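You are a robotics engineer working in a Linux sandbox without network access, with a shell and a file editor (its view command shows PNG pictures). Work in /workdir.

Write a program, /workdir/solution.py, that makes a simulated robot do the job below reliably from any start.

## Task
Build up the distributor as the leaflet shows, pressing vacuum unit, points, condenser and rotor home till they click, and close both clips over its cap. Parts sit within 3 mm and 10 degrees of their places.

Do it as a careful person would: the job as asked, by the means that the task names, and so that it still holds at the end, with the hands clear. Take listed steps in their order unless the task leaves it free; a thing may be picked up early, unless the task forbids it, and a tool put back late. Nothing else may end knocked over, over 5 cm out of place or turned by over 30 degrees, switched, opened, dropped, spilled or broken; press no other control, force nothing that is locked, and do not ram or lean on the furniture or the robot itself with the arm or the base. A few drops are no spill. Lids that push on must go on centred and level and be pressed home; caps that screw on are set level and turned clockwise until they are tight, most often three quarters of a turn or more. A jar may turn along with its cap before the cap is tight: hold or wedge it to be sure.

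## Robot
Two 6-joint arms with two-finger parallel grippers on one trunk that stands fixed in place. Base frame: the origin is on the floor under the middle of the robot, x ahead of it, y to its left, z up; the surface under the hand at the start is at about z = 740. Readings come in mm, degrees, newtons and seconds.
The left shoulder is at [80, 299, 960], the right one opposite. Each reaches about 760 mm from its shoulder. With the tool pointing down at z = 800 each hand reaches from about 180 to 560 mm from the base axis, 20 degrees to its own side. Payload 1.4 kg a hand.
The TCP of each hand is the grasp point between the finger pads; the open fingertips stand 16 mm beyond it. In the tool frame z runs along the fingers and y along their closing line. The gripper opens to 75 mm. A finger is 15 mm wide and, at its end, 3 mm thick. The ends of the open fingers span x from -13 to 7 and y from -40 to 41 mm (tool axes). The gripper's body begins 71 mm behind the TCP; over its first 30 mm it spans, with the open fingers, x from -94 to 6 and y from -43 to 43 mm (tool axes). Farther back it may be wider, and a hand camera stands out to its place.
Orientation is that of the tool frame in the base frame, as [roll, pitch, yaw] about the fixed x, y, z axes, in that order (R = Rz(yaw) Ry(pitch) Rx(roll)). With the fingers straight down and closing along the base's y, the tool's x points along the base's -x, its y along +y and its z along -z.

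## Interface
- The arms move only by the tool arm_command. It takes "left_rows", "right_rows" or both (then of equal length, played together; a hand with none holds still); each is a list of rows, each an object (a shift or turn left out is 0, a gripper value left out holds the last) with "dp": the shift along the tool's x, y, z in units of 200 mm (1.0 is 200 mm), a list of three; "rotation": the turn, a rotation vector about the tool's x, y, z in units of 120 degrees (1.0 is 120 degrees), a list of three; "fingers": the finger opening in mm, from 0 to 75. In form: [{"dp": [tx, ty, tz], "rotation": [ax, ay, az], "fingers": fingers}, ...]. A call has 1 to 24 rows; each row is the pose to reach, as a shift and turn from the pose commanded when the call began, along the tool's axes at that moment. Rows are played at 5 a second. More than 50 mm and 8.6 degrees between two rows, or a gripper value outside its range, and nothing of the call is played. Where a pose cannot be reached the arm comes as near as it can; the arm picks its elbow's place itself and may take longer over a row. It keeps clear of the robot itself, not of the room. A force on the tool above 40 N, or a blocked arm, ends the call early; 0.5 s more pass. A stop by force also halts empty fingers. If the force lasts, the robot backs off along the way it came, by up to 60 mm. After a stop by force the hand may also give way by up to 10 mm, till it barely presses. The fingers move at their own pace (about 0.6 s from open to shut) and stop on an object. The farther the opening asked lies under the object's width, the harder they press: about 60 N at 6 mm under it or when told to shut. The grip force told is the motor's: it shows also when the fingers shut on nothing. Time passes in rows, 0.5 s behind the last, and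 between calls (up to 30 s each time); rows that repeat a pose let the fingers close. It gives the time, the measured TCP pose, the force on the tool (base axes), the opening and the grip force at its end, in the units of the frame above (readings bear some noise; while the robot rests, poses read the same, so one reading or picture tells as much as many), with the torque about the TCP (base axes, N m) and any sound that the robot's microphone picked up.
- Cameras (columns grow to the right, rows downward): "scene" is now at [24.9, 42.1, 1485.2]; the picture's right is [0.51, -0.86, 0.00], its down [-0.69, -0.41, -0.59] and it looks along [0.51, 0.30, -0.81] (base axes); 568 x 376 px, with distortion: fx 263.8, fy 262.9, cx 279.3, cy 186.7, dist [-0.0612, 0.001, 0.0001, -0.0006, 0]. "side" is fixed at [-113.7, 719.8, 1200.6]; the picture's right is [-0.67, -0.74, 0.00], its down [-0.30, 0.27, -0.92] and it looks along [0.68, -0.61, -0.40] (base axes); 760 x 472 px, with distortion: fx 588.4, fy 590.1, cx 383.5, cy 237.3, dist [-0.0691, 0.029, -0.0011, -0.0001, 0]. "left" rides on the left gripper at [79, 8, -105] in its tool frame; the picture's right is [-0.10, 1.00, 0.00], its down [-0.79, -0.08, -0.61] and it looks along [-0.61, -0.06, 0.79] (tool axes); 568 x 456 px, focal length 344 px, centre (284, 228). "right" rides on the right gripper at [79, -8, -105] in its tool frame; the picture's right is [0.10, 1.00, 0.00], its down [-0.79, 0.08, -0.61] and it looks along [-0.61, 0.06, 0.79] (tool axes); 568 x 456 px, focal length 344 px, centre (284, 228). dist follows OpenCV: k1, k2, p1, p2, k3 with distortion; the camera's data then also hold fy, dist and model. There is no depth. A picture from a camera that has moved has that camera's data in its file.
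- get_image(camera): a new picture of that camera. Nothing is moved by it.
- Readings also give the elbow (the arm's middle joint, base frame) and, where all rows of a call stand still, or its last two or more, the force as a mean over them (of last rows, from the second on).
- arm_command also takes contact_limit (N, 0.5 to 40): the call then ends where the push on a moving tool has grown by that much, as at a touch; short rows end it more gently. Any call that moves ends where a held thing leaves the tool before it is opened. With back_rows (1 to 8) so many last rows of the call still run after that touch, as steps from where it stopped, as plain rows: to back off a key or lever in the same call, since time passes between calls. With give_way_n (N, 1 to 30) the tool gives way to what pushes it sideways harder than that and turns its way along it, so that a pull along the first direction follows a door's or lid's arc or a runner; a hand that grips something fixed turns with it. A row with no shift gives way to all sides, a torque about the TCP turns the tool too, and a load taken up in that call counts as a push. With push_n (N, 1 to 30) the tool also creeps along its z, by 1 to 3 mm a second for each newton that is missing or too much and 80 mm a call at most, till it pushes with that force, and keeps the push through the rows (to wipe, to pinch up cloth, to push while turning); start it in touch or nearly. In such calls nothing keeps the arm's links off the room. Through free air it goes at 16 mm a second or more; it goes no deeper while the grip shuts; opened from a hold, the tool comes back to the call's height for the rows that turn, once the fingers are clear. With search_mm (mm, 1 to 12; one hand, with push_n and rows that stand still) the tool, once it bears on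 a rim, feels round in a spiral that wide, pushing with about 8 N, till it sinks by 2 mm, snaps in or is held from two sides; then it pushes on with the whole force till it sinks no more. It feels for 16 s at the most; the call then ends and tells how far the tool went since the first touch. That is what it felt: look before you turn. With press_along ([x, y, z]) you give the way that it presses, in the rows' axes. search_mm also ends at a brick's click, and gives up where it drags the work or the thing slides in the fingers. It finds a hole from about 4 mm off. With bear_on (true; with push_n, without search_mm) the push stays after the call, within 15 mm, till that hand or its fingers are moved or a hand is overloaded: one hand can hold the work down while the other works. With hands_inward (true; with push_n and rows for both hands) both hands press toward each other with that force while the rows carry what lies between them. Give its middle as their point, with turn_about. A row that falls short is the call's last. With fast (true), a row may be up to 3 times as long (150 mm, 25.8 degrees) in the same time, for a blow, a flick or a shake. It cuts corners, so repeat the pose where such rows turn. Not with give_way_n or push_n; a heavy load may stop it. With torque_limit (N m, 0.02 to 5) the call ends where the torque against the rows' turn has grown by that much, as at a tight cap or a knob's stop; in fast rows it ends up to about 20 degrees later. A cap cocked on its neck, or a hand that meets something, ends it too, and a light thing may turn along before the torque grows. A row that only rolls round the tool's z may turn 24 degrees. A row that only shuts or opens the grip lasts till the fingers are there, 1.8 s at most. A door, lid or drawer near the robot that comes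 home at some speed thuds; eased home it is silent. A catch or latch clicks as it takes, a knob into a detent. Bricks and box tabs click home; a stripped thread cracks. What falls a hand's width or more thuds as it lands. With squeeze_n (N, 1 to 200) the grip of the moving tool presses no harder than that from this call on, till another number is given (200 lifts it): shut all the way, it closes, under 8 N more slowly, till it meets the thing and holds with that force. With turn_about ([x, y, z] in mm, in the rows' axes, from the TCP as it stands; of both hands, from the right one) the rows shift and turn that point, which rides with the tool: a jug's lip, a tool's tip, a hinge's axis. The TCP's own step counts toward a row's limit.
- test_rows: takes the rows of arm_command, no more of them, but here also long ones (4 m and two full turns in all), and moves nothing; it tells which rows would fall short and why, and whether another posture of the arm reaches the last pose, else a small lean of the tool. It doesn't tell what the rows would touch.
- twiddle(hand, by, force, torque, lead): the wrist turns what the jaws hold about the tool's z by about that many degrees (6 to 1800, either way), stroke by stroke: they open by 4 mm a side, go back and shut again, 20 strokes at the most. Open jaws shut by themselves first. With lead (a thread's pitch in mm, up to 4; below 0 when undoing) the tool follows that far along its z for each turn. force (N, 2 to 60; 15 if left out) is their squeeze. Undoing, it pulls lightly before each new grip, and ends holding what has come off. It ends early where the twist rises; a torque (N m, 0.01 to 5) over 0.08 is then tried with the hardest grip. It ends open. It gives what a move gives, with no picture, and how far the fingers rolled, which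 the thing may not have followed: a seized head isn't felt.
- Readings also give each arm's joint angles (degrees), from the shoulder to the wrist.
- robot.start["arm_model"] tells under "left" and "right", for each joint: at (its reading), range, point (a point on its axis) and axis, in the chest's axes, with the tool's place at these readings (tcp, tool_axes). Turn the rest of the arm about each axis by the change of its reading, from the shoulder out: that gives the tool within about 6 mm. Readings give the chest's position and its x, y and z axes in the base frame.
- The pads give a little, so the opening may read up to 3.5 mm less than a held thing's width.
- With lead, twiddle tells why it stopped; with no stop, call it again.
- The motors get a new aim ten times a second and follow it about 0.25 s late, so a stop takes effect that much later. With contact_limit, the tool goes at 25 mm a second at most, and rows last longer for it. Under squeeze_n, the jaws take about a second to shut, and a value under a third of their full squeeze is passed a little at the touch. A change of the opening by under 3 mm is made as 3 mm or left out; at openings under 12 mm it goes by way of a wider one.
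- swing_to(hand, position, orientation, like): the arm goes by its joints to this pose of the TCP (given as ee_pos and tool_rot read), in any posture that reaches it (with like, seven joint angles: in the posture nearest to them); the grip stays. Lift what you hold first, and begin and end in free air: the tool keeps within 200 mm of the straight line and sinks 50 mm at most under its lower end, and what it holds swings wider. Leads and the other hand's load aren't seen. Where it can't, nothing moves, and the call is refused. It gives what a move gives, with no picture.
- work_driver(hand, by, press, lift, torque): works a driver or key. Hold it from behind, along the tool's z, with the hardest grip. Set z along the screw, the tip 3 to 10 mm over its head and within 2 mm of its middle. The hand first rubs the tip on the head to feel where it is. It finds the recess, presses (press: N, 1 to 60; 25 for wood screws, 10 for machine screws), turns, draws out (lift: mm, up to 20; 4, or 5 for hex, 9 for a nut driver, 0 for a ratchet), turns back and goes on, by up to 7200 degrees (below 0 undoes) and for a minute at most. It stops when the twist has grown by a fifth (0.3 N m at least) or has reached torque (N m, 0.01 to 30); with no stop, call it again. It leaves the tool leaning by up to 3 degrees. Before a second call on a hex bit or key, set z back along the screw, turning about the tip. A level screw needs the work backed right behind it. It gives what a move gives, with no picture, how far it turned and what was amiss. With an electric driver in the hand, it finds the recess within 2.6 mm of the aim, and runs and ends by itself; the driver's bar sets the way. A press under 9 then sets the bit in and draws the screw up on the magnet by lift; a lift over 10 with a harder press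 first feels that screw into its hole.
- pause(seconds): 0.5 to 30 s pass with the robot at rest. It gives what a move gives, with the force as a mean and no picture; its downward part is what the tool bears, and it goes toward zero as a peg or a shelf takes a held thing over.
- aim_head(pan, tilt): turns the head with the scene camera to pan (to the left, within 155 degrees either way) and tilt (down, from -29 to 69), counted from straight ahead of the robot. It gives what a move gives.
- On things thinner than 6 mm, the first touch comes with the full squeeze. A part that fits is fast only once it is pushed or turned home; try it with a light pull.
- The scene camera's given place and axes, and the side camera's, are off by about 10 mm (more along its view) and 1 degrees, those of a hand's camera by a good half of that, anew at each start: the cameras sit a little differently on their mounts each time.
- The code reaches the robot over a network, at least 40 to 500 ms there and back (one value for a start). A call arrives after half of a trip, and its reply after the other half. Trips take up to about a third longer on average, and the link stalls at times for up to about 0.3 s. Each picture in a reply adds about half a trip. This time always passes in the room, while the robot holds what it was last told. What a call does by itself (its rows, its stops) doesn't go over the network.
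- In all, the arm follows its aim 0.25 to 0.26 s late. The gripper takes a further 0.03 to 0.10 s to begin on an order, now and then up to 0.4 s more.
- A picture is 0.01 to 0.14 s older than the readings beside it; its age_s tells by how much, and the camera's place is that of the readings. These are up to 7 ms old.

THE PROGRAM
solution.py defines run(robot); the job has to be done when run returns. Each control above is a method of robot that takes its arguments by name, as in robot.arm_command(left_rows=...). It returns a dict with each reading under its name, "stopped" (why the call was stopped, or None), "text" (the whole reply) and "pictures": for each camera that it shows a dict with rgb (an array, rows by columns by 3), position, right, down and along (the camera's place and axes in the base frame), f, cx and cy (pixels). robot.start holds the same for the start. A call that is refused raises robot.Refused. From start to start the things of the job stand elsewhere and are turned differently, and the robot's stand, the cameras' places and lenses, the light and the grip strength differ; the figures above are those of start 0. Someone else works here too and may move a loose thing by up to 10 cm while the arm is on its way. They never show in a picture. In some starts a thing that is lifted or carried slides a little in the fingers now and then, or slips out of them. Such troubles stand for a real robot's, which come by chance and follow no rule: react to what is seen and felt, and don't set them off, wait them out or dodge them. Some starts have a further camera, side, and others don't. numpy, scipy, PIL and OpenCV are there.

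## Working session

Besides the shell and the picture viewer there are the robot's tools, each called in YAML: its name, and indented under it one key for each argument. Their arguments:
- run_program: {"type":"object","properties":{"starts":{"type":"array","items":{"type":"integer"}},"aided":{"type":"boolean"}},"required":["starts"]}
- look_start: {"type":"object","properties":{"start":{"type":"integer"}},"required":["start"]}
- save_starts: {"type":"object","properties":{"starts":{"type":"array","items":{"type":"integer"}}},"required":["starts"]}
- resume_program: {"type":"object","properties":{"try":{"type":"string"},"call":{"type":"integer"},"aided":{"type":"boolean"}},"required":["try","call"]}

Start 0 reads:
t: 0.0
left_ee_pos: [267.1, 290.2, 991.5]
left_tool_rot: [179.4, -0.1, 179.6]
left_wrist_force: [-0.8, -0.3, 0.3]
left_wrist_torque: [-0.03, -0.02, 0.0]
left_opening: 75.2
left_finger_force: 0.1
left_joint angles: [2.7, -4.5, 0.0, 106.3, 78.3, 90.6, 2.3]
left_elbow: [59.0, 300.1, 1222.9]
right_ee_pos: [271.7, -14.8, 992.2]
right_tool_rot: [-179.7, -0.2, -179.7]
right_wrist_force: [0.0, -0.4, -0.5]
right_wrist_torque: [0.02, -0.02, 0.02]
right_opening: 75.2
right_finger_force: 0.1
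right_joint angles: [48.2, 25.7, 0.0, 70.2, 84.4, 90.1, 47.9]
right_elbow: [149.9, -199.8, 1198.1]
chest position: [-0.1, -0.1, 960.0]
chest axes: [[1.0, 0.0, 0.0], [0.0, 1.0, 0.0], [0.0, 0.0, 1.0]]
head pan, tilt: [30.7, 53.6]
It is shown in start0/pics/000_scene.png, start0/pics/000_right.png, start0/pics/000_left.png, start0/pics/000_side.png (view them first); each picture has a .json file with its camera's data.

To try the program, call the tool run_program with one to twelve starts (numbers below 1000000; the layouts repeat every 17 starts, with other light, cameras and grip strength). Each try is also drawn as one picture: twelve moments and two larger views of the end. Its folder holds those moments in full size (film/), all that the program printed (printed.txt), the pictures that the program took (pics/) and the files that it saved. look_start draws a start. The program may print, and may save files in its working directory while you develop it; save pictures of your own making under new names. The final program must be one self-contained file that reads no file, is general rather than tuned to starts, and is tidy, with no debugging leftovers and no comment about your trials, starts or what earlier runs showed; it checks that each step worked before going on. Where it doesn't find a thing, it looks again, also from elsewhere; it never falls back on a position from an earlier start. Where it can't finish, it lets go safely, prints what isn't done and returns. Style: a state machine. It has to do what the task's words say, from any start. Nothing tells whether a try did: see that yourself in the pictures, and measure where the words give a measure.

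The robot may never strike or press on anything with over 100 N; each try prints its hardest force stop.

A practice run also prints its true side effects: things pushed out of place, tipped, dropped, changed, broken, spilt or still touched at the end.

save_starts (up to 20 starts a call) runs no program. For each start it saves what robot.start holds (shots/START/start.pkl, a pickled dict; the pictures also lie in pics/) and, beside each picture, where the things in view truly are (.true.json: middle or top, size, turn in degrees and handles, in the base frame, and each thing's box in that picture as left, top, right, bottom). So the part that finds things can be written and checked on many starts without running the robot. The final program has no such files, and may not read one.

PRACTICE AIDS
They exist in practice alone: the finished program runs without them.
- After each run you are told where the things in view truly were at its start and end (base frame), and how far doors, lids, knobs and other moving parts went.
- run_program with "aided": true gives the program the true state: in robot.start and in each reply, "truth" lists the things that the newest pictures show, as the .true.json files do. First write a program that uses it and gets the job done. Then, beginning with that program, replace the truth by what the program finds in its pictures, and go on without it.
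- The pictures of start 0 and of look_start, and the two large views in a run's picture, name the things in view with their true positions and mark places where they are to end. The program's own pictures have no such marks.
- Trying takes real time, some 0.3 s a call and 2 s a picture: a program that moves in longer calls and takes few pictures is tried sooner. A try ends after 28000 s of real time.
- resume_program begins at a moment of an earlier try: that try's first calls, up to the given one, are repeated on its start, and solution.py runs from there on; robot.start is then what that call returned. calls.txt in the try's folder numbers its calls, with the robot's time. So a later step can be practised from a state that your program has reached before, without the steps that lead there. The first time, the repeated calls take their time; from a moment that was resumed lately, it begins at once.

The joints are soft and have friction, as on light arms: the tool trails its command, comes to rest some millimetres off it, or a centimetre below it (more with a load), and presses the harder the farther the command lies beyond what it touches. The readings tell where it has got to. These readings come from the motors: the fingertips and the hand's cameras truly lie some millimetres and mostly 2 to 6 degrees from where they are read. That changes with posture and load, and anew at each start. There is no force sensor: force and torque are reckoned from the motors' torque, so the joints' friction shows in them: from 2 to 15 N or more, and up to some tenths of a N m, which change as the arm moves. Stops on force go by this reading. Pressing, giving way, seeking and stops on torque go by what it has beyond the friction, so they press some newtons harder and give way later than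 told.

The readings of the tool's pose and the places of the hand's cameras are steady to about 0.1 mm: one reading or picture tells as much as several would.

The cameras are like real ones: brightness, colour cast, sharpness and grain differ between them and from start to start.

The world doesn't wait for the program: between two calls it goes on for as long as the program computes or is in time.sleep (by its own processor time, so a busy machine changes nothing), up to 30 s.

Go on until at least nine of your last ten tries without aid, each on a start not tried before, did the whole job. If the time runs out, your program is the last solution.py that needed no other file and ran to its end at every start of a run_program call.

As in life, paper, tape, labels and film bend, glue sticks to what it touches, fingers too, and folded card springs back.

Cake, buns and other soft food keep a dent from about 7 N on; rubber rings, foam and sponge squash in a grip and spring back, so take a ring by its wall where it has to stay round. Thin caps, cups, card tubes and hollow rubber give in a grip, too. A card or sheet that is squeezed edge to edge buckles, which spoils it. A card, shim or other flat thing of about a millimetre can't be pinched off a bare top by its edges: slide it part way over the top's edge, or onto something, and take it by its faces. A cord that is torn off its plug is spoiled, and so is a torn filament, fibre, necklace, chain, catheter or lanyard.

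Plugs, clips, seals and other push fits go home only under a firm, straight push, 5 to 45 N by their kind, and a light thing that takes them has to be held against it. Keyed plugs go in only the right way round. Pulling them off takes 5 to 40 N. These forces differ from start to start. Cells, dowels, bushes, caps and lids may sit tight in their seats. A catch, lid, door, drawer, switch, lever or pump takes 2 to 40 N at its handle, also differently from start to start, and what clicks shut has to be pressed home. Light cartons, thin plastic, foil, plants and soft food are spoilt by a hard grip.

```bash
cd /workdir; ls -laR . | head -60; cat start0/pics/*.json; nproc; free -g; python3 -V
```

```text
.:
total 16
drwxr-xr-x  4 agent agent 4096 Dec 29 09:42 .
drwxr-xr-x 22 root  root  4096 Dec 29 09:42 ..
drwxr-xr-x  2 agent agent 4096 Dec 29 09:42 pics
drwxr-xr-x  3 agent agent 4096 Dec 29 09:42 start0

./pics:
total 8
drwxr-xr-x 2 agent agent 4096 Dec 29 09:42 .
drwxr-xr-x 4 agent agent 4096 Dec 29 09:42 ..

./start0:
total 12
drwxr-xr-x 3 agent agent 4096 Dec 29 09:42 .
drwxr-xr-x 4 agent agent 4096 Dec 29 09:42 ..
drwxr-xr-x 2 agent agent 4096 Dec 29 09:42 pics

./start0/pics:
total 1624
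drwxr-xr-x 2 agent agent   4096 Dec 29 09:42 .
drwxr-xr-x 3 agent agent   4096 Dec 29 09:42 ..
-rw-r--r-- 1 agent agent    197 Jan  1  1970 000_left.json
-rw-r--r-- 1 agent agent 341262 Jan  1  1970 000_left.png
-rw-r--r-- 1 agent agent    195 Jan  1  1970 000_right.json
-rw-r--r-- 1 agent agent 379066 Jan  1  1970 000_right.png
-rw-r--r-- 1 agent agent    271 Jan  1  1970 000_scene.json
-rw-r--r-- 1 agent agent 320385 Jan  1  1970 000_scene.png
-rw-r--r-- 1 agent agent    275 Jan  1  1970 000_side.json
-rw-r--r-- 1 agent agent 587766 Jan  1  1970 000_side.png
{"position": [188.8, 297.7, 1096.4], "right": [0.1033, 0.9946, 0.0095], "down": [0.7871, -0.0876, 0.6105], "along": [0.6081, -0.0555, -0.7919], "f": 344.0, "cx": 284.0, "cy": 228.0, "age_s": 0.101}{"position": [193.2, -22.9, 1097.4], "right": [-0.103, 0.9947, -0.0054], "down": [0.7885, 0.0849, 0.6092], "along": [0.6064, 0.0585, -0.793], "f": 344.0, "cx": 284.0, "cy": 228.0, "age_s": 0.105}{"position": [24.9, 42.1, 1485.2], "right": [0.5104, -0.8599, 0.0], "down": [-0.6925, -0.411, -0.5929], "along": [0.5098, 0.3026, -0.8053], "f": 263.8, "cx": 279.3, "cy": 186.7, "fy": 262.9, "dist": [-0.0612, 0.001, 0.0001, -0.0006, 0], "model": "radial", "age_s": 0.128}{"position": [-113.7, 719.8, 1200.6], "right": [-0.6703, -0.7421, 0.0], "down": [-0.2961, 0.2674, -0.917], "along": [0.6805, -0.6146, -0.399], "f": 588.4, "cx": 383.5, "cy": 237.3, "fy": 590.1, "dist": [-0.0691, 0.029, -0.0011, -0.0001, 0], "model": "radial", "age_s": 0.113}2
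               total        used        free      shared  buff/cache   available
Mem:               3           0           3           0           0           3
Swap:              0           0           0
Python 3.13.15
```

View /workdir/start0/pics/000_scene.png

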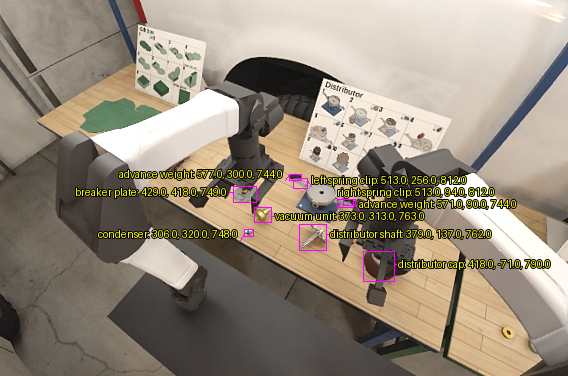

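View /workdir/start0/pics/000_right.png

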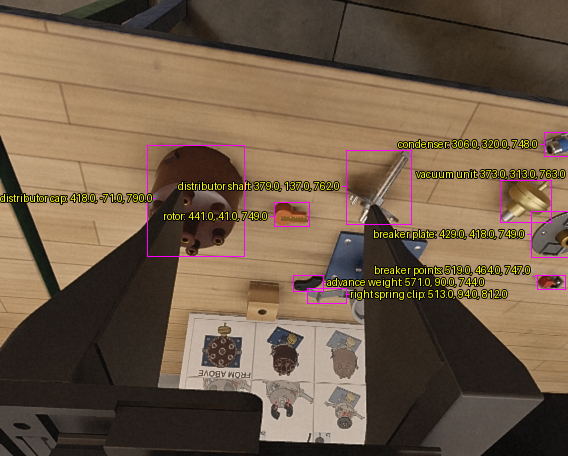

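View /workdir/start0/pics/000_left.png

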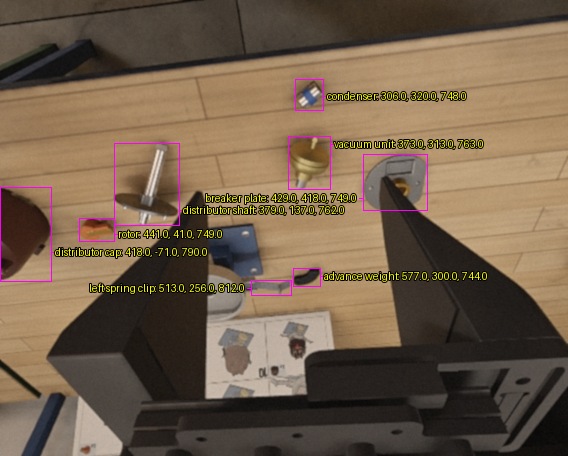

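View /workdir/start0/pics/000_side.png

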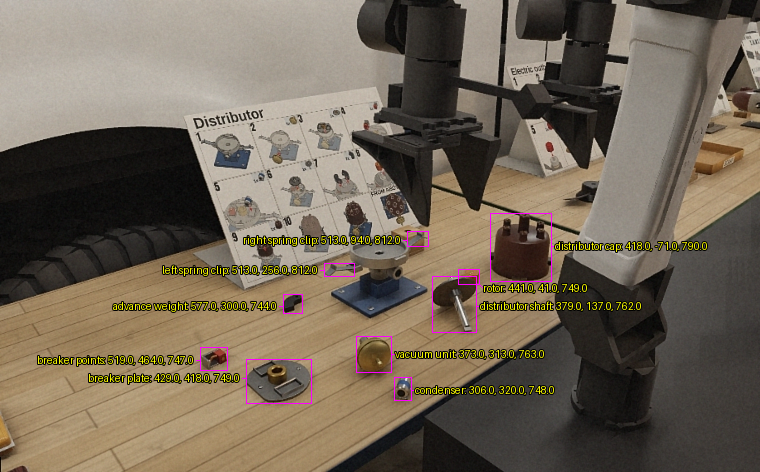

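save_starts:
  starts: [0,1,2,3,4,5,6,7,8,9,10,11,12,13,14,15,16]

```text
shots/0: start.pkl, pics/000_scene.true.json, pics/000_right.true.json, pics/000_left.true.json, pics/000_side.true.json
shots/1: start.pkl, pics/000_scene.true.json, pics/000_right.true.json, pics/000_left.true.json, pics/000_side.true.json
shots/2: start.pkl, pics/000_scene.true.json, pics/000_right.true.json, pics/000_left.true.json, pics/000_side.true.json
shots/3: start.pkl, pics/000_scene.true.json, pics/000_right.true.json, pics/000_left.true.json, pics/000_side.true.json
shots/4: start.pkl, pics/000_scene.true.json, pics/000_right.true.json, pics/000_left.true.json, pics/000_side.true.json
shots/5: start.pkl, pics/000_scene.true.json, pics/000_right.true.json, pics/000_left.true.json, pics/000_side.true.json
shots/6: start.pkl, pics/000_scene.true.json, pics/000_right.true.json, pics/000_left.true.json, pics/000_side.true.json
shots/7: start.pkl, pics/000_scene.true.json, pics/000_right.true.json, pics/000_left.true.json, pics/000_side.true.json
shots/8: start.pkl, pics/000_scene.true.json, pics/000_right.true.json, pics/000_left.true.json, pics/000_side.true.json
shots/9: start.pkl, pics/000_scene.true.json, pics/000_right.true.json, pics/000_left.true.json, pics/000_side.true.json
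shots/10: start.pkl, pics/000_scene.true.json, pics/000_right.true.json, pics/000_left.true.json, pics/000_side.true.json
shots/11: start.pkl, pics/000_scene.true.json, pics/000_right.true.json, pics/000_left.true.json, pics/000_side.true.json
shots/12: start.pkl, pics/000_scene.true.json, pics/000_right.true.json, pics/000_left.true.json, pics/000_side.true.json
shots/13: start.pkl, pics/000_scene.true.json, pics/000_right.true.json, pics/000_left.true.json, pics/000_side.true.json
shots/14: start.pkl, pics/000_scene.true.json, pics/000_right.true.json, pics/000_left.true.json, pics/000_side.true.json
shots/15: start.pkl, pics/000_scene.true.json, pics/000_right.true.json, pics/000_left.true.json, pics/000_side.true.json
shots/16: start.pkl, pics/000_scene.true.json, pics/000_right.true.json, pics/000_left.true.json, pics/000_side.true.json
```

look_start:
  start: 1

```text
t: 0.0
left_ee_pos: [294.9, 261.9, 992.0]
left_tool_rot: [-179.9, -0.1, -179.9]
left_wrist_force: [-0.5, -0.5, -0.5]
left_wrist_torque: [-0.03, 0.04, -0.03]
left_opening: 75.0
left_finger_force: 0.1
left_joint angles: [7.7, 2.1, 0.0, 99.8, 78.2, 89.9, 7.8]
left_elbow: [89.0, 295.8, 1224.1]
right_ee_pos: [298.8, -398.1, 988.3]
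right_tool_rot: [-179.5, -0.5, 179.8]
right_wrist_force: [0.5, 0.8, 0.3]
right_wrist_torque: [0.0, -0.03, -0.01]
right_opening: 75.0
right_finger_force: 0.1
right_joint angles: [-18.8, 6.2, 0.0, 96.2, 77.9, 90.6, -18.6]
right_elbow: [106.0, -316.1, 1221.8]
chest position: [0.1, -0.1, 959.9]
chest axes: [[1.0, 0.0, 0.0], [0.0, 1.0, 0.0], [0.0, 0.0, 1.0]]
head pan, tilt: [-0.5, 60.4]
pictures: runs/002_start1/pics/000_scene.png, runs/002_start1/pics/000_right.png, runs/002_start1/pics/000_left.png, runs/002_start1/pics/000_side.png
```

```bash
cd /workdir; ls shots/0 shots/0/pics; for c in scene side left right; do echo $c; cat shots/0/pics/000_$c.true.json; echo; done; python3 -c "
import pickle,pprint
d=pickle.load(open('shots/0/start.pkl','rb'))
for k,v in d.items():
    if k=='pictures':
        for c,p in v.items(): print(c,{a:(b if a!='rgb' else b.shape) for a,b in p.items()})
    else: print(k, v)
"; pip list 2>/dev/null; which gcc g++ cc clang
```

```text
shots/0:
pics
start.pkl

shots/0/pics:
000_left.json
000_left.png
000_left.true.json
000_right.json
000_right.png
000_right.true.json
000_scene.json
000_scene.png
000_scene.true.json
000_side.json
000_side.png
000_side.true.json
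scene
{"time_s": 0.0, "things": [{"name": "breaker plate", "centre": [429.0, 418.0, 749.0], "size": [82.0, 74.0, 18.0], "yaw": 0.0, "tilt": 0, "foot_top_z": [740.0, 758.0], "box": [233, 186, 256, 202]}, {"name": "distributor shaft", "centre": [379.0, 137.0, 762.0], "size": [70.0, 70.0, 94.0], "yaw": 63.0, "tilt": 65, "foot_top_z": [710.0, 815.0], "box": [299, 224, 326, 250]}, {"name": "advance weight", "centre": [577.0, 300.0, 744.0], "size": [32.0, 37.0, 9.0], "yaw": -10.0, "tilt": 0, "foot_top_z": [740.0, 749.0], "box": [289, 174, 301, 180]}, {"name": "advance weight", "centre": [571.0, 90.0, 744.0], "size": [32.0, 37.0, 9.0], "yaw": -10.0, "tilt": 0, "foot_top_z": [740.0, 749.0], "box": [343, 199, 355, 205]}, {"name": "distributor cap", "centre": [418.0, -71.0, 790.0], "size": [106.0, 99.0, 100.0], "yaw": -145.0, "tilt": 0, "foot_top_z": [740.0, 840.0], "box": [363, 251, 394, 281]}, {"name": "vacuum unit", "centre": [373.0, 313.0, 763.0], "size": [45.0, 45.0, 63.0], "yaw": -110.0, "tilt": 90, "foot_top_z": [740.0, 785.0], "box": [254, 207, 271, 222]}, {"name": "breaker points", "centre": [519.0, 464.0, 747.0], "size": [14.0, 28.0, 17.0], "yaw": 4.0, "tilt": 90, "foot_top_z": [740.0, 754.0]}, {"name": "condenser", "centre": [306.0, 320.0, 748.0], "size": [16.0, 24.0, 17.0], "yaw": 35.0, "tilt": 0, "foot_top_z": [740.0, 757.0], "box": [244, 229, 253, 236]}, {"name": "rotor", "centre": [441.0, 41.0, 749.0], "size": [42.0, 24.0, 18.0], "yaw": 94.0, "tilt": 0, "foot_top_z": [740.0, 758.0]}, {"name": "left spring clip", "centre": [513.0, 256.0, 812.0], "moves": "turns", "axis": [-1.0, 0.0, 0.0], "pivot": [513.0, 231.0, 806.0], "now": 75.0, "shut_open": [0.0, 75.0], "box": [293, 178, 307, 188]}, {"name": "right spring clip", "centre": [513.0, 94.0, 812.0], "moves": "turns",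 "axis": [1.0, 0.0, 0.0], "pivot": [513.0, 119.0, 806.0], "now": 75.0, "shut_open": [0.0, 75.0], "box": [337, 199, 353, 207]}]}
side
{"time_s": 0.0, "things": [{"name": "breaker plate", "centre": [429.0, 418.0, 749.0], "size": [82.0, 74.0, 18.0], "yaw": 0.0, "tilt": 0, "foot_top_z": [740.0, 758.0], "box": [246, 359, 311, 403]}, {"name": "distributor shaft", "centre": [379.0, 137.0, 762.0], "size": [70.0, 70.0, 94.0], "yaw": 63.0, "tilt": 65, "foot_top_z": [710.0, 815.0], "box": [432, 276, 476, 332]}, {"name": "advance weight", "centre": [577.0, 300.0, 744.0], "size": [32.0, 37.0, 9.0], "yaw": -10.0, "tilt": 0, "foot_top_z": [740.0, 749.0], "box": [283, 294, 302, 313]}, {"name": "advance weight", "centre": [571.0, 90.0, 744.0], "size": [32.0, 37.0, 9.0], "yaw": -10.0, "tilt": 0, "foot_top_z": [740.0, 749.0]}, {"name": "distributor cap", "centre": [418.0, -71.0, 790.0], "size": [106.0, 99.0, 100.0], "yaw": -145.0, "tilt": 0, "foot_top_z": [740.0, 840.0], "box": [490, 213, 551, 281]}, {"name": "vacuum unit", "centre": [373.0, 313.0, 763.0], "size": [45.0, 45.0, 63.0], "yaw": -110.0, "tilt": 90, "foot_top_z": [740.0, 785.0], "box": [356, 336, 391, 372]}, {"name": "breaker points", "centre": [519.0, 464.0, 747.0], "size": [14.0, 28.0, 17.0], "yaw": 4.0, "tilt": 90, "foot_top_z": [740.0, 754.0], "box": [200, 347, 227, 370]}, {"name": "condenser", "centre": [306.0, 320.0, 748.0], "size": [16.0, 24.0, 17.0], "yaw": 35.0, "tilt": 0, "foot_top_z": [740.0, 757.0], "box": [394, 377, 411, 400]}, {"name": "rotor", "centre": [441.0, 41.0, 749.0], "size": [42.0, 24.0, 18.0], "yaw": 94.0, "tilt": 0, "foot_top_z": [740.0, 758.0], "box": [458, 269, 479, 284]}, {"name": "left spring clip", "centre": [513.0, 256.0, 812.0], "moves": "turns", "axis": [-1.0, 0.0, 0.0], "pivot": [513.0, 231.0, 806.0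], "now": 75.0, "shut_open": [0.0, 75.0], "box": [324, 263, 354, 276]}, {"name": "right spring clip", "centre": [513.0, 94.0, 812.0], "moves": "turns", "axis": [1.0, 0.0, 0.0], "pivot": [513.0, 119.0, 806.0], "now": 75.0, "shut_open": [0.0, 75.0], "box": [407, 231, 428, 246]}]}
left
{"time_s": 0.0, "things": [{"name": "breaker plate", "centre": [429.0, 418.0, 749.0], "size": [82.0, 74.0, 18.0], "yaw": 0.0, "tilt": 0, "foot_top_z": [740.0, 758.0], "box": [363, 154, 427, 210]}, {"name": "distributor shaft", "centre": [379.0, 137.0, 762.0], "size": [70.0, 70.0, 94.0], "yaw": 63.0, "tilt": 65, "foot_top_z": [710.0, 815.0], "box": [114, 143, 179, 225]}, {"name": "advance weight", "centre": [577.0, 300.0, 744.0], "size": [32.0, 37.0, 9.0], "yaw": -10.0, "tilt": 0, "foot_top_z": [740.0, 749.0], "box": [293, 268, 320, 286]}, {"name": "advance weight", "centre": [571.0, 90.0, 744.0], "size": [32.0, 37.0, 9.0], "yaw": -10.0, "tilt": 0, "foot_top_z": [740.0, 749.0]}, {"name": "distributor cap", "centre": [418.0, -71.0, 790.0], "size": [106.0, 99.0, 100.0], "yaw": -145.0, "tilt": 0, "foot_top_z": [740.0, 840.0], "box": [0, 187, 51, 281]}, {"name": "vacuum unit", "centre": [373.0, 313.0, 763.0], "size": [45.0, 45.0, 63.0], "yaw": -110.0, "tilt": 90, "foot_top_z": [740.0, 785.0], "box": [288, 136, 330, 189]}, {"name": "breaker points", "centre": [519.0, 464.0, 747.0], "size": [14.0, 28.0, 17.0], "yaw": 4.0, "tilt": 90, "foot_top_z": [740.0, 754.0]}, {"name": "condenser", "centre": [306.0, 320.0, 748.0], "size": [16.0, 24.0, 17.0], "yaw": 35.0, "tilt": 0, "foot_top_z": [740.0, 757.0], "box": [295, 79, 323, 110]}, {"name": "rotor", "centre": [441.0, 41.0, 749.0], "size": [42.0, 24.0, 18.0], "yaw": 94.0, "tilt": 0, "foot_top_z": [740.0, 758.0], "box": [79, 218, 114, 241]}, {"name": "left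 spring clip", "centre": [513.0, 256.0, 812.0], "moves": "turns", "axis": [-1.0, 0.0, 0.0], "pivot": [513.0, 231.0, 806.0], "now": 75.0, "shut_open": [0.0, 75.0], "box": [251, 280, 291, 295]}, {"name": "right spring clip", "centre": [513.0, 94.0, 812.0], "moves": "turns", "axis": [1.0, 0.0, 0.0], "pivot": [513.0, 119.0, 806.0], "now": 75.0, "shut_open": [0.0, 75.0]}]}
right
{"time_s": 0.0, "things": [{"name": "breaker plate", "centre": [429.0, 418.0, 749.0], "size": [82.0, 74.0, 18.0], "yaw": 0.0, "tilt": 0, "foot_top_z": [740.0, 758.0], "box": [531, 211, 568, 257]}, {"name": "distributor shaft", "centre": [379.0, 137.0, 762.0], "size": [70.0, 70.0, 94.0], "yaw": 63.0, "tilt": 65, "foot_top_z": [710.0, 815.0], "box": [346, 150, 411, 224]}, {"name": "advance weight", "centre": [577.0, 300.0, 744.0], "size": [32.0, 37.0, 9.0], "yaw": -10.0, "tilt": 0, "foot_top_z": [740.0, 749.0]}, {"name": "advance weight", "centre": [571.0, 90.0, 744.0], "size": [32.0, 37.0, 9.0], "yaw": -10.0, "tilt": 0, "foot_top_z": [740.0, 749.0], "box": [293, 275, 323, 291]}, {"name": "distributor cap", "centre": [418.0, -71.0, 790.0], "size": [106.0, 99.0, 100.0], "yaw": -145.0, "tilt": 0, "foot_top_z": [740.0, 840.0], "box": [147, 145, 244, 256]}, {"name": "vacuum unit", "centre": [373.0, 313.0, 763.0], "size": [45.0, 45.0, 63.0], "yaw": -110.0, "tilt": 90, "foot_top_z": [740.0, 785.0], "box": [500, 180, 551, 222]}, {"name": "breaker points", "centre": [519.0, 464.0, 747.0], "size": [14.0, 28.0, 17.0], "yaw": 4.0, "tilt": 90, "foot_top_z": [740.0, 754.0], "box": [537, 275, 565, 289]}, {"name": "condenser", "centre": [306.0, 320.0, 748.0], "size": [16.0, 24.0, 17.0], "yaw": 35.0, "tilt": 0, "foot_top_z": [740.0, 757.0], "box": [544, 132, 568, 156]}, {"name": "rotor", "centre": [441.0, 41.0, 749.0],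 "size": [42.0, 24.0, 18.0], "yaw": 94.0, "tilt": 0, "foot_top_z": [740.0, 758.0], "box": [274, 202, 309, 226]}, {"name": "left spring clip", "centre": [513.0, 256.0, 812.0], "moves": "turns", "axis": [-1.0, 0.0, 0.0], "pivot": [513.0, 231.0, 806.0], "now": 75.0, "shut_open": [0.0, 75.0]}, {"name": "right spring clip", "centre": [513.0, 94.0, 812.0], "moves": "turns", "axis": [1.0, 0.0, 0.0], "pivot": [513.0, 119.0, 806.0], "now": 75.0, "shut_open": [0.0, 75.0], "box": [307, 288, 346, 303]}]}
stopped None
text t: 0.0
left_ee_pos: [267.1, 290.2, 991.5]
left_tool_rot: [179.4, -0.1, 179.6]
left_wrist_force: [-0.8, -0.3, 0.3]
left_wrist_torque: [-0.03, -0.02, 0.0]
left_opening: 75.2
left_finger_force: 0.1
left_joint angles: [2.7, -4.5, 0.0, 106.3, 78.3, 90.6, 2.3]
left_elbow: [59.0, 300.1, 1222.9]
right_ee_pos: [271.7, -14.8, 992.2]
right_tool_rot: [-179.7, -0.2, -179.7]
right_wrist_force: [0.0, -0.4, -0.5]
right_wrist_torque: [0.02, -0.02, 0.02]
right_opening: 75.2
right_finger_force: 0.1
right_joint angles: [48.2, 25.7, 0.0, 70.2, 84.4, 90.1, 47.9]
right_elbow: [149.9, -199.8, 1198.1]
chest position: [-0.1, -0.1, 960.0]
chest axes: [[1.0, 0.0, 0.0], [0.0, 1.0, 0.0], [0.0, 0.0, 1.0]]
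head pan, tilt: [30.7, 53.6]
t 0.0
left_ee_pos [267.1, 290.2, 991.5]
left_tool_rot [179.4, -0.1, 179.6]
left_wrist_force [-0.8, -0.3, 0.3]
left_wrist_torque [-0.03, -0.02, 0.0]
left_opening 75.2
left_finger_force 0.1
left_joint angles [2.7, -4.5, 0.0, 106.3, 78.3, 90.6, 2.3]
left_elbow [59.0, 300.1, 1222.9]
right_ee_pos [271.7, -14.8, 992.2]
right_tool_rot [-179.7, -0.2, -179.7]
right_wrist_force [0.0, -0.4, -0.5]
right_wrist_torque [0.02, -0.02, 0.02]
right_opening 75.2
right_finger_force 0.1
right_joint angles [48.2, 25.7, 0.0, 70.2, 84.4, 90.1, 47.9]
right_elbow [149.9, -199.8, 1198.1]
chest position [-0.1, -0.1, 960.0]
chest axes [[1.0, 0.0, 0.0], [0.0, 1.0, 0.0], [0.0, 0.0, 1.0]]
head pan, tilt [30.7, 53.6]
scene {'position': array([  24.9,   42.1, 1485.2]), 'right': array([ 0.5104, -0.8599,  0.    ]), 'down': array([-0.6925, -0.411 , -0.5929]), 'along': array([ 0.5098,  0.3026, -0.8053]), 'f': 263.8, 'cx': 279.3, 'cy': 186.7, 'fy': 262.9, 'dist': array([-0.0612,  0.001 ,  0.0001, -0.0006,  0.    ]), 'model': 'radial', 'age_s': 0.128, 'rgb': (376, 568, 3)}
right {'position': array([ 193.2,  -22.9, 1097.4]), 'right': array([-0.103 ,  0.9947, -0.0054]), 'down': array([0.7885, 0.0849, 0.6092]), 'along': array([ 0.6064,  0.0585, -0.793 ]), 'f': 344.0, 'cx': 284.0, 'cy': 228.0, 'age_s': 0.105, 'rgb': (456, 568, 3)}
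left {'position': array([ 188.8,  297.7, 1096.4]), 'right': array([0.1033, 0.9946, 0.0095]), 'down': array([ 0.7871, -0.0876,  0.6105]), 'along': array([ 0.6081, -0.0555, -0.7919]), 'f': 344.0, 'cx': 284.0, 'cy': 228.0, 'age_s': 0.101, 'rgb': (456, 568, 3)}
side {'position': array([-113.7,  719.8, 1200.6]), 'right': array([-0.6703, -0.7421,  0.    ]), 'down': array([-0.2961,  0.2674, -0.917 ]), 'along': array([ 0.6805, -0.6146, -0.399 ]), 'f': 588.4, 'cx': 383.5, 'cy': 237.3, 'fy': 590.1, 'dist': array([-0.0691,  0.029 , -0.0011, -0.0001,  0.    ]), 'model': 'radial', 'age_s': 0.113, 'rgb': (472, 760, 3)}
arm_model {'left': {'at': [2.7, -4.46, 0.0, 106.26, 78.28, 90.6, 2.29], 'range': [[-148.0, 173.0], [-88.0, 118.0], [0.0, 0.0], [2.0, 175.0], [-88.0, 88.0], [2.0, 178.0], [-118.0, 118.0]], 'point': [[60.0, 300.0, -40.9], [80.0, 299.0, 0.0], [80.0, 299.0, 0.0], [59.5, 300.0, 263.2], [311.3, 288.1, 271.8], [350.6, 286.3, 197.8], [311.1, 288.5, 162.5]], 'axis': [[0.0, 0.0, -1.0], [0.0472, 0.9989, 0.0], [0.0, 0.0, 0.0], [0.0472, 0.9989, 0.0], [0.0472, 0.9989, 0.0], [0.9989, -0.0472, -0.0015], [0.001, -0.0105, 0.9999]], 'slides': [False, False, False, False, False, False, False], 'tcp': [267.0, 290.2, 31.6], 'tool_axes': [[-1.0, 0.0072, 0.0011], [0.0072, 0.9999, 0.0105], [-0.001, 0.0105, -0.9999]]}, 'right': {'at': [48.15, 25.73, 0.0, 70.18, 84.44, 90.06, 47.89], 'range': [[-148.0, 173.0], [-88.0, 118.0], [0.0, 0.0], [2.0, 175.0], [-88.0, 88.0], [2.0, 178.0], [-118.0, 118.0]], 'point': [[60.0, -300.0, -40.9], [73.3, -285.1, 0.0], [73.3, -285.1, 0.0], [149.8, -199.7, 237.8], [316.5, -13.6, 272.3], [342.6, 15.5, 198.1], [316.1, -14.1, 163.0]], 'axis': [[0.0, 0.0, 1.0], [-0.7449, 0.6672, 0.0], [0.0, 0.0, 0.0], [-0.7449, 0.6672, 0.0], [-0.7449, 0.6672, 0.0], [-0.6672, -0.7449, 0.0059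], [-0.0032, -0.0051, -1.0]], 'slides': [False, False, False, False, False, False, False], 'tcp': [271.7, -15.0, 32.2], 'tool_axes': [[-1.0, -0.0046, 0.0032], [-0.0046, 1.0, -0.0051], [-0.0032, -0.0051, -1.0]]}}which: no gcc in (/usr/local/sbin:/usr/local/bin:/usr/sbin:/usr/bin:/sbin:/bin)
which: no g++ in (/usr/local/sbin:/usr/local/bin:/usr/sbin:/usr/bin:/sbin:/bin)
which: no cc in (/usr/local/sbin:/usr/local/bin:/usr/sbin:/usr/bin:/sbin:/bin)
which: no clang in (/usr/local/sbin:/usr/local/bin:/usr/sbin:/usr/bin:/sbin:/bin)
```

View /workdir/runs/002_start1/pics/000_scene.png

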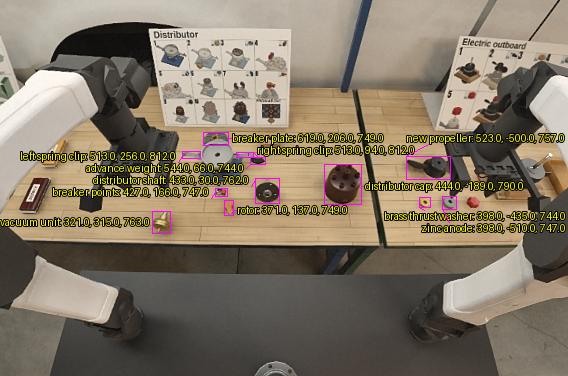

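View /workdir/runs/002_start1/pics/000_side.png

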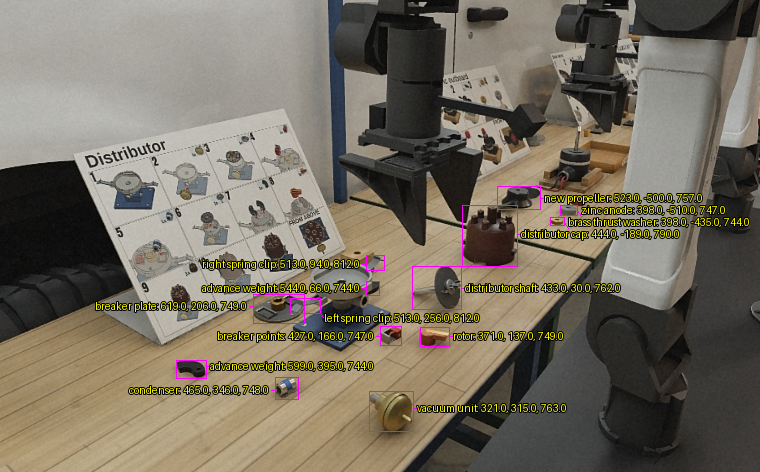

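```bash
cd /workdir; cat > tab.py <<'E'
import json,glob,pickle
for s in range(17):
    th={}
    for c in ['scene','side','left','right']:
        try: d=json.load(open(f'shots/{s}/pics/000_{c}.true.json'))
        except: print('no',c); continue
        for t in d['things']:
            th[(t['name'],tuple(t['centre']))]=t
    st=pickle.load(open(f'shots/{s}/start.pkl','rb'))
    print('---',s,st['left_ee_pos'],st['right_ee_pos'],st['head pan, tilt'])
    for k,t in sorted(th.items()):
        print('  ',t['name'],t['centre'],t.get('yaw'),t.get('tilt'),t.get('pivot',''))
E
python3 tab.py; python3 -c "import numpy,scipy,cv2,PIL;print(numpy.__version__,scipy.__version__,cv2.__version__,PIL.__version__)"; python3 -c "help('modules')" 2>/dev/null | tail -90 | head -5; ls $(python3 -c "import site;print(site.getsitepackages()[0])")
```

```text
--- 0 [267.1, 290.2, 991.5] [271.7, -14.8, 992.2] [30.7, 53.6]
   advance weight [571.0, 90.0, 744.0] -10.0 0 
   advance weight [577.0, 300.0, 744.0] -10.0 0 
   breaker plate [429.0, 418.0, 749.0] 0.0 0 
   breaker points [519.0, 464.0, 747.0] 4.0 90 
   condenser [306.0, 320.0, 748.0] 35.0 0 
   distributor cap [418.0, -71.0, 790.0] -145.0 0 
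   distributor shaft [379.0, 137.0, 762.0] 63.0 65 
   left spring clip [513.0, 256.0, 812.0] None None [513.0, 231.0, 806.0]
   right spring clip [513.0, 94.0, 812.0] None None [513.0, 119.0, 806.0]
   rotor [441.0, 41.0, 749.0] 94.0 0 
   vacuum unit [373.0, 313.0, 763.0] -110.0 90 
--- 1 [294.9, 261.9, 992.0] [298.8, -398.1, 988.3] [-0.5, 60.4]
   advance weight [544.0, 66.0, 744.0] 132.0 0 
   advance weight [599.0, 395.0, 744.0] -115.0 0 
   brass thrust washer [398.0, -435.0, 744.0] -90.0 0 
   breaker plate [619.0, 206.0, 749.0] -92.0 0 
   breaker points [427.0, 166.0, 747.0] -8.0 90 
   condenser [465.0, 346.0, 748.0] -9.0 0 
   distributor cap [444.0, -189.0, 790.0] -174.0 0 
   distributor shaft [433.0, 30.0, 762.0] -88.0 65 
   left spring clip [513.0, 256.0, 812.0] None None [513.0, 231.0, 806.0]
   new propeller [523.0, -500.0, 757.0] -90.0 0 
   right spring clip [513.0, 94.0, 812.0] None None [513.0, 119.0, 806.0]
   rotor [371.0, 137.0, 749.0] -162.0 0 
   vacuum unit [321.0, 315.0, 763.0] -98.0 90 
   zinc anode [398.0, -510.0, 747.0] -90.0 0 
--- 2 [271.3, 36.3, 993.6] [285.0, -172.8, 992.5] [-10.8, 61.0]
   advance weight [378.0, -79.0, 744.0] 79.0 0 
   advance weight [478.0, -227.0, 744.0] -37.0 0 
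   breaker plate [394.0, 172.0, 749.0] 64.0 0 
   breaker points [565.0, -24.0, 747.0] -86.0 90 
   condenser [540.0, 64.0, 748.0] 83.0 0 
   distributor cap [402.0, -398.0, 790.0] -102.0 0 
   distributor shaft [362.0, -277.0, 762.0] -99.0 65 
   left spring clip [463.0, 7.0, 812.0] None None [463.0, -19.0, 806.0]
   right spring clip [463.0, -156.0, 812.0] None None [463.0, -131.0, 806.0]
   rotor [317.0, -117.0, 749.0] -102.0 0 
   vacuum unit [335.0, 39.0, 763.0] -110.0 90 
--- 3 [306.9, 301.5, 992.9] [315.5, -425.1, 992.3] [-46.2, 51.1]
   advance weight [418.0, -291.0, 744.0] 76.0 0 
   advance weight [552.0, -394.0, 744.0] -153.0 0 
   breaker plate [328.0, -244.0, 749.0] 73.0 0 
   breaker points [724.0, -183.0, 747.0] -75.0 90 
   condenser [694.0, -261.0, 748.0] -20.0 0 
   distributor cap [221.0, -477.0, 790.0] -105.0 0 
   distributor leaflet [641.0, -517.0, 873.0] -135.0 0 
   distributor shaft [381.0, -463.0, 762.0] -88.0 65 
   left spring clip [544.0, -252.0, 812.0] None None [526.0, -270.0, 806.0]
   right spring clip [429.0, -367.0, 812.0] None None [447.0, -349.0, 806.0]
   rotor [276.0, -608.0, 749.0] -27.0 0 
   vacuum unit [496.0, -79.0, 763.0] -117.0 90 
--- 4 [262.2, 78.5, 992.6] [306.7, -132.8, 992.8] [-7.0, 61.3]
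   advance weight [384.0, -300.0, 744.0] 70.0 0 
   advance weight [406.0, -226.0, 744.0] -147.0 0 
   breaker plate [256.0, 61.0, 749.0] 56.0 0 
   breaker points [419.0, 285.0, 747.0] 0.0 90 
   condenser [521.0, 125.0, 748.0] 48.0 0 
   distributor cap [649.0, -316.0, 790.0] 119.0 0 
   distributor leaflet [682.0, 48.0, 873.0] -85.0 0 
   distributor shaft [355.0, -79.0, 762.0] 32.0 65 
   left spring clip [463.0, 107.0, 812.0] None None [463.0, 81.0, 806.0]
   right spring clip [463.0, -56.0, 812.0] None None [463.0, -31.0, 806.0]
   rotor [343.0, 54.0, 749.0] -88.0 0 
   vacuum unit [395.0, 190.0, 763.0] -72.0 90 
--- 5 [293.5, 156.9, 991.6] [261.4, -79.9, 992.3] [18.3, 59.6]
   advance weight [311.0, 51.0, 744.0] -68.0 0 
   advance weight [465.0, -100.0, 744.0] -167.0 0 
   breaker plate [452.0, 23.0, 749.0] 99.0 0 
   breaker points [419.0, 244.0, 747.0] 126.0 90 
   condenser [407.0, 453.0, 748.0] 147.0 0 
   distributor cap [611.0, -120.0, 790.0] 76.0 0 
   distributor shaft [502.0, 331.0, 762.0] 47.0 65 
   left spring clip [513.0, 256.0, 812.0] None None [513.0, 231.0, 806.0]
   right spring clip [513.0, 94.0, 812.0] None None [513.0, 119.0, 806.0]
   rotor [619.0, 120.0, 749.0] -78.0 0 
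   vacuum unit [349.0, 314.0, 763.0] -86.0 90 
--- 6 [304.4, 252.8, 992.0] [270.7, -34.6, 992.4] [24.5, 60.2]
   advance weight [384.0, 57.0, 744.0] -107.0 0 
   advance weight [401.0, -22.0, 744.0] 149.0 0 
   breaker plate [350.0, 252.0, 749.0] 50.0 0 
   breaker points [436.0, 281.0, 747.0] 13.0 90 
   condenser [408.0, 344.0, 748.0] -136.0 0 
   distributor cap [525.0, 42.0, 790.0] -122.0 0 
   distributor shaft [393.0, 87.0, 762.0] -140.0 65 
   left spring clip [513.0, 306.0, 812.0] None None [513.0, 281.0, 806.0]
   right spring clip [513.0, 144.0, 812.0] None None [513.0, 169.0, 806.0]
   rotor [597.0, 280.0, 749.0] -49.0 0 
   vacuum unit [495.0, 347.0, 763.0] -116.0 90 
--- 7 [290.1, 265.7, 1026.5] [298.3, -400.7, 989.6] [20.1, 55.1]
   advance weight [317.0, 79.0, 744.0] -57.0 0 
   advance weight [411.0, -110.0, 744.0] 47.0 0 
   brass thrust washer [398.0, -435.0, 744.0] -90.0 0 
   breaker plate [379.0, 177.0, 749.0] 141.0 0 
   breaker points [509.0, 493.0, 747.0] -167.0 90 
   condenser [595.0, 304.0, 748.0] -122.0 0 
   distributor cap [662.0, -164.0, 790.0] -38.0 0 
   distributor shaft [494.0, 19.0, 762.0] -162.0 65 
   left spring clip [513.0, 257.0, 812.0] None None [513.0, 231.0, 806.0]
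   new propeller [523.0, -500.0, 757.0] -90.0 0 
   right spring clip [513.0, 94.0, 812.0] None None [513.0, 119.0, 806.0]
   rotor [610.0, 96.0, 749.0] 40.0 0 
   vacuum unit [399.0, 305.0, 763.0] -65.0 90 
   zinc anode [398.0, -510.0, 747.0] -90.0 0 
--- 8 [310.9, 119.6, 992.9] [259.5, -81.7, 993.1] [9.3, 62.9]
   advance weight [238.0, -88.0, 744.0] -144.0 0 
   advance weight [525.0, 6.0, 744.0] 177.0 0 
   breaker plate [483.0, 243.0, 749.0] -45.0 0 
   breaker points [327.0, 246.0, 747.0] -44.0 90 
   condenser [426.0, 469.0, 748.0] -103.0 0 
   distributor cap [337.0, -260.0, 790.0] -148.0 0 
   distributor leaflet [677.0, 75.0, 873.0] -90.0 0 
   distributor shaft [368.0, -78.0, 763.0] -125.0 67 
   left spring clip [413.0, 156.0, 812.0] None None [413.0, 131.0, 806.0]
   right spring clip [413.0, -6.0, 812.0] None None [413.0, 19.0, 806.0]
   rotor [526.0, -152.0, 749.0] 150.0 0 
   vacuum unit [283.0, 139.0, 763.0] -67.0 90 
--- 9 [289.9, 166.9, 992.5] [311.8, -120.3, 992.3] [3.6, 59.4]
   advance weight [290.0, 121.0, 744.0] -87.0 0 
   advance weight [338.0, -113.0, 744.0] -5.0 0 
   brass thrust washer [398.0, -485.0, 744.0] -90.0 0 
   breaker plate [618.0, 75.0, 749.0] -171.0 0 
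   breaker points [644.0, 190.0, 747.0] 119.0 90 
   condenser [412.0, 211.0, 748.0] 140.0 0 
   distributor cap [377.0, 27.0, 790.0] -80.0 0 
   distributor shaft [496.0, 262.0, 787.0] 164.0 0 
   left spring clip [513.0, 207.0, 812.0] None None [513.0, 181.0, 806.0]
   right spring clip [513.0, 44.0, 812.0] None None [513.0, 69.0, 806.0]
   rotor [511.0, -217.0, 749.0] -53.0 0 
   vacuum unit [326.0, 190.0, 763.0] -101.0 90 
--- 10 [311.1, 242.5, 992.1] [266.7, -55.0, 993.1] [4.0, 59.8]
   advance weight [414.0, 85.0, 744.0] 102.0 0 
   advance weight [518.0, 189.0, 744.0] 113.0 0 
   breaker plate [559.0, 441.0, 749.0] 165.0 0 
   breaker points [574.0, 325.0, 747.0] -82.0 90 
   condenser [526.0, 255.0, 748.0] 32.0 0 
   distributor cap [602.0, -257.0, 790.0] 15.0 0 
   distributor shaft [457.0, -134.0, 762.0] 163.0 65 
   left spring clip [513.0, 157.0, 812.0] None None [513.0, 131.0, 806.0]
   right spring clip [513.0, -6.0, 812.0] None None [513.0, 19.0, 806.0]
   rotor [341.0, 129.0, 749.0] 150.0 0 
   vacuum unit [341.0, 195.0, 763.0] -92.0 90 
--- 11 [330.0, 260.7, 991.7] [271.0, -29.8, 992.3] [18.0, 59.0]
   advance weight [341.0, -31.0, 744.0] -91.0 0 
   advance weight [484.0, 26.0, 744.0] -133.0 0 
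   breaker plate [397.0, 152.0, 749.0] 83.0 0 
   breaker points [515.0, 494.0, 747.0] -66.0 90 
   condenser [440.0, 357.0, 748.0] -89.0 0 
   distributor cap [538.0, -102.0, 790.0] -77.0 0 
   distributor shaft [570.0, 137.0, 780.0] -180.0 35 
   left spring clip [513.0, 306.0, 812.0] None None [513.0, 281.0, 806.0]
   right spring clip [513.0, 144.0, 812.0] None None [513.0, 169.0, 806.0]
   rotor [363.0, 52.0, 749.0] -9.0 0 
   vacuum unit [401.0, 251.0, 763.0] -114.0 90 
--- 12 [259.4, 83.7, 994.0] [325.3, -222.7, 992.5] [-0.1, 64.0]
   advance weight [287.0, -241.0, 744.0] 92.0 0 
   advance weight [305.0, -155.0, 744.0] 91.0 0 
   breaker plate [269.0, 271.0, 749.0] -72.0 0 
   breaker points [545.0, -34.0, 747.0] -167.0 90 
   condenser [554.0, 244.0, 748.0] 167.0 0 
   distributor cap [474.0, -292.0, 790.0] 168.0 0 
   distributor leaflet [672.0, -15.0, 873.0] -90.0 0 
   distributor shaft [279.0, 2.0, 762.0] 102.0 65 
   left spring clip [413.0, 56.0, 812.0] None None [413.0, 31.0, 806.0]
   right spring clip [413.0, -106.0, 812.0] None None [413.0, -81.0, 806.0]
   rotor [499.0, -50.0, 749.0] 125.0 0 
   vacuum unit [304.0, 149.0, 763.0] -118.0 90 
--- 13 [309.3, 125.9, 992.3] [296.1, -148.5, 1028.7] [2.6, 61.5]
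   advance weight [519.0, -211.0, 744.0] -27.0 0 
   advance weight [544.0, 154.0, 744.0] -102.0 0 
   breaker plate [545.0, 322.0, 749.0] 30.0 0 
   breaker points [531.0, -4.0, 747.0] 124.0 90 
   condenser [379.0, 389.0, 748.0] 130.0 0 
   distributor cap [326.0, 33.0, 790.0] -175.0 0 
   distributor leaflet [727.0, 75.0, 873.0] -90.0 0 
   distributor shaft [407.0, -120.0, 762.0] 155.0 65 
   left spring clip [463.0, 156.0, 812.0] None None [463.0, 131.0, 806.0]
   right spring clip [463.0, -6.0, 812.0] None None [463.0, 19.0, 806.0]
   rotor [445.0, -292.0, 749.0] 40.0 0 
   vacuum unit [334.0, 169.0, 763.0] -80.0 90 
--- 14 [305.2, 302.2, 991.0] [238.5, -364.1, 991.5] [-23.2, 59.3]
   advance weight [238.0, -456.0, 744.0] 16.0 0 
   advance weight [336.0, -708.0, 744.0] 58.0 0 
   breaker plate [658.0, -102.0, 749.0] 12.0 0 
   breaker points [416.0, -64.0, 747.0] 172.0 90 
   condenser [542.0, -173.0, 748.0] -67.0 0 
   distributor cap [356.0, -520.0, 790.0] 125.0 0 
   distributor shaft [287.0, -315.0, 762.0] 87.0 65 
   left spring clip [544.0, -252.0, 812.0] None None [526.0, -270.0, 806.0]
   right spring clip [429.0, -367.0, 812.0] None None [447.0, -349.0, 806.0]
   rotor [565.0, -247.0, 749.0] -54.0 0 
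   vacuum unit [438.0, -144.0, 763.0] -126.0 90 
--- 15 [308.1, 249.4, 1027.1] [285.4, -423.8, 989.7] [21.0, 63.8]
   advance weight [329.0, -85.0, 744.0] 110.0 0 
   advance weight [491.0, -8.0, 744.0] 160.0 0 
   brass thrust washer [398.0, -485.0, 744.0] -90.0 0 
   breaker plate [413.0, 510.0, 749.0] 29.0 0 
   breaker points [571.0, 234.0, 747.0] -50.0 90 
   condenser [452.0, 367.0, 748.0] -106.0 0 
   distributor cap [558.0, -204.0, 790.0] 17.0 0 
   distributor shaft [399.0, 50.0, 762.0] 161.0 65 
   left spring clip [513.0, 206.0, 812.0] None None [513.0, 181.0, 806.0]
   new propeller [523.0, -550.0, 757.0] -90.0 0 
   right spring clip [513.0, 44.0, 812.0] None None [513.0, 69.0, 806.0]
   rotor [571.0, -101.0, 749.0] 42.0 0 
   vacuum unit [380.0, 178.0, 763.0] -104.0 90 
   zinc anode [398.0, -560.0, 747.0] -90.0 0 
--- 16 [297.9, 327.2, 992.1] [311.4, -367.1, 989.9] [10.7, 58.7]
   advance weight [343.0, -40.0, 744.0] -26.0 0 
   advance weight [411.0, 104.0, 744.0] -4.0 0 
   brass thrust washer [398.0, -435.0, 744.0] -90.0 0 
   breaker plate [603.0, 518.0, 749.0] 104.0 0 
   breaker points [458.0, 544.0, 747.0] 74.0 90 
   condenser [361.0, 441.0, 748.0] 54.0 0 
   distributor cap [558.0, -148.0, 790.0] -157.0 0 
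   distributor shaft [463.0, 11.0, 762.0] -94.0 65 
   left spring clip [513.0, 256.0, 812.0] None None [513.0, 231.0, 806.0]
   new propeller [523.0, -500.0, 757.0] -90.0 0 
   right spring clip [513.0, 94.0, 812.0] None None [513.0, 119.0, 806.0]
   rotor [331.0, 95.0, 749.0] 14.0 0 
   vacuum unit [375.0, 366.0, 763.0] -58.0 90 
   zinc anode [398.0, -510.0, 747.0] -90.0 0 
2.3.5 1.16.1 4.12.0 12.3.0

Please wait a moment while I gather a list of all available modules...

OpenGL              _statistics         fileinput           rlcompleter
PIL                 _string             fnmatch             robot_link
OpenGL
PIL
__pycache__
absl
absl_py-2.2.2.dist-info
etils
etils-1.12.0.dist-info
fsspec
fsspec-2024.12.0.dist-info
glfw
glfw-2.10.0.dist-info
importlib_resources
importlib_resources-6.4.4.dist-info
mujoco
mujoco-3.10.0.dist-info
mujoco.libs
numpy
numpy-2.3.5.dist-info
numpy.libs
pillow-12.3.0.dist-info
pillow.libs
pyopengl-3.1.10.dist-info
scipy
scipy-1.16.1.dist-info
scipy.libs
typing_extensions-4.15.0.dist-info
typing_extensions.py
zipp
zipp-3.21.0.dist-info
```

```bash
cd /workdir; cat > solution.py <<'E'
import numpy as np, os, time, sys, pickle
from scipy.spatial.transform import Rotation as Rot
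def rpy(R): return Rot.from_matrix(R).as_euler('xyz',degrees=True).tolist()
DOWN=np.diag([-1.,1,-1])
def Ry(a): return Rot.from_euler('y',a,degrees=True).as_matrix()
def Rz(a): return Rot.from_euler('z',a,degrees=True).as_matrix()
def run(robot):
    print(os.getcwd(), os.listdir('.'))
    print(robot.start.keys())
    print(robot.start.get('truth'))
    r=robot.swing_to(hand='right',position=[250,-300,1000],orientation=rpy(DOWN))
    print(r.keys()); print(r['text'])
    for pos,p in [([520,175,1000],-20),([600,255,960],-25),([600,175,960],-25),([600,95,960],-25),([600,255,900],-25),([600,175,900],-25),([600,95,900],-25)]:
        try:
            r=robot.swing_to(hand='left',position=pos,orientation=rpy(Ry(p)@DOWN))
            print(r['text'])
        except robot.Refused as e: print('ref',e)
        r=robot.get_image(camera='left')
        print(r.keys(), r['text'])
    r=robot.arm_command(left_rows=[{'dp':[0,0,-0.1]},{'dp':[0.1,0,-0.2]}])
    print(r.keys(), r['pictures'].keys()); print(r['text'])
    r=robot.test_rows(left_rows=[{'dp':[0,0,-0.1]},{'dp':[-3,0,-0.2]}])
    print(r)
    r=robot.pause(seconds=0.5); print(r)
    r=robot.aim_head(pan=20,tilt=50); print(r.keys(), r['pictures'].keys(), r['text'])
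E
```

```text
(no output)
```

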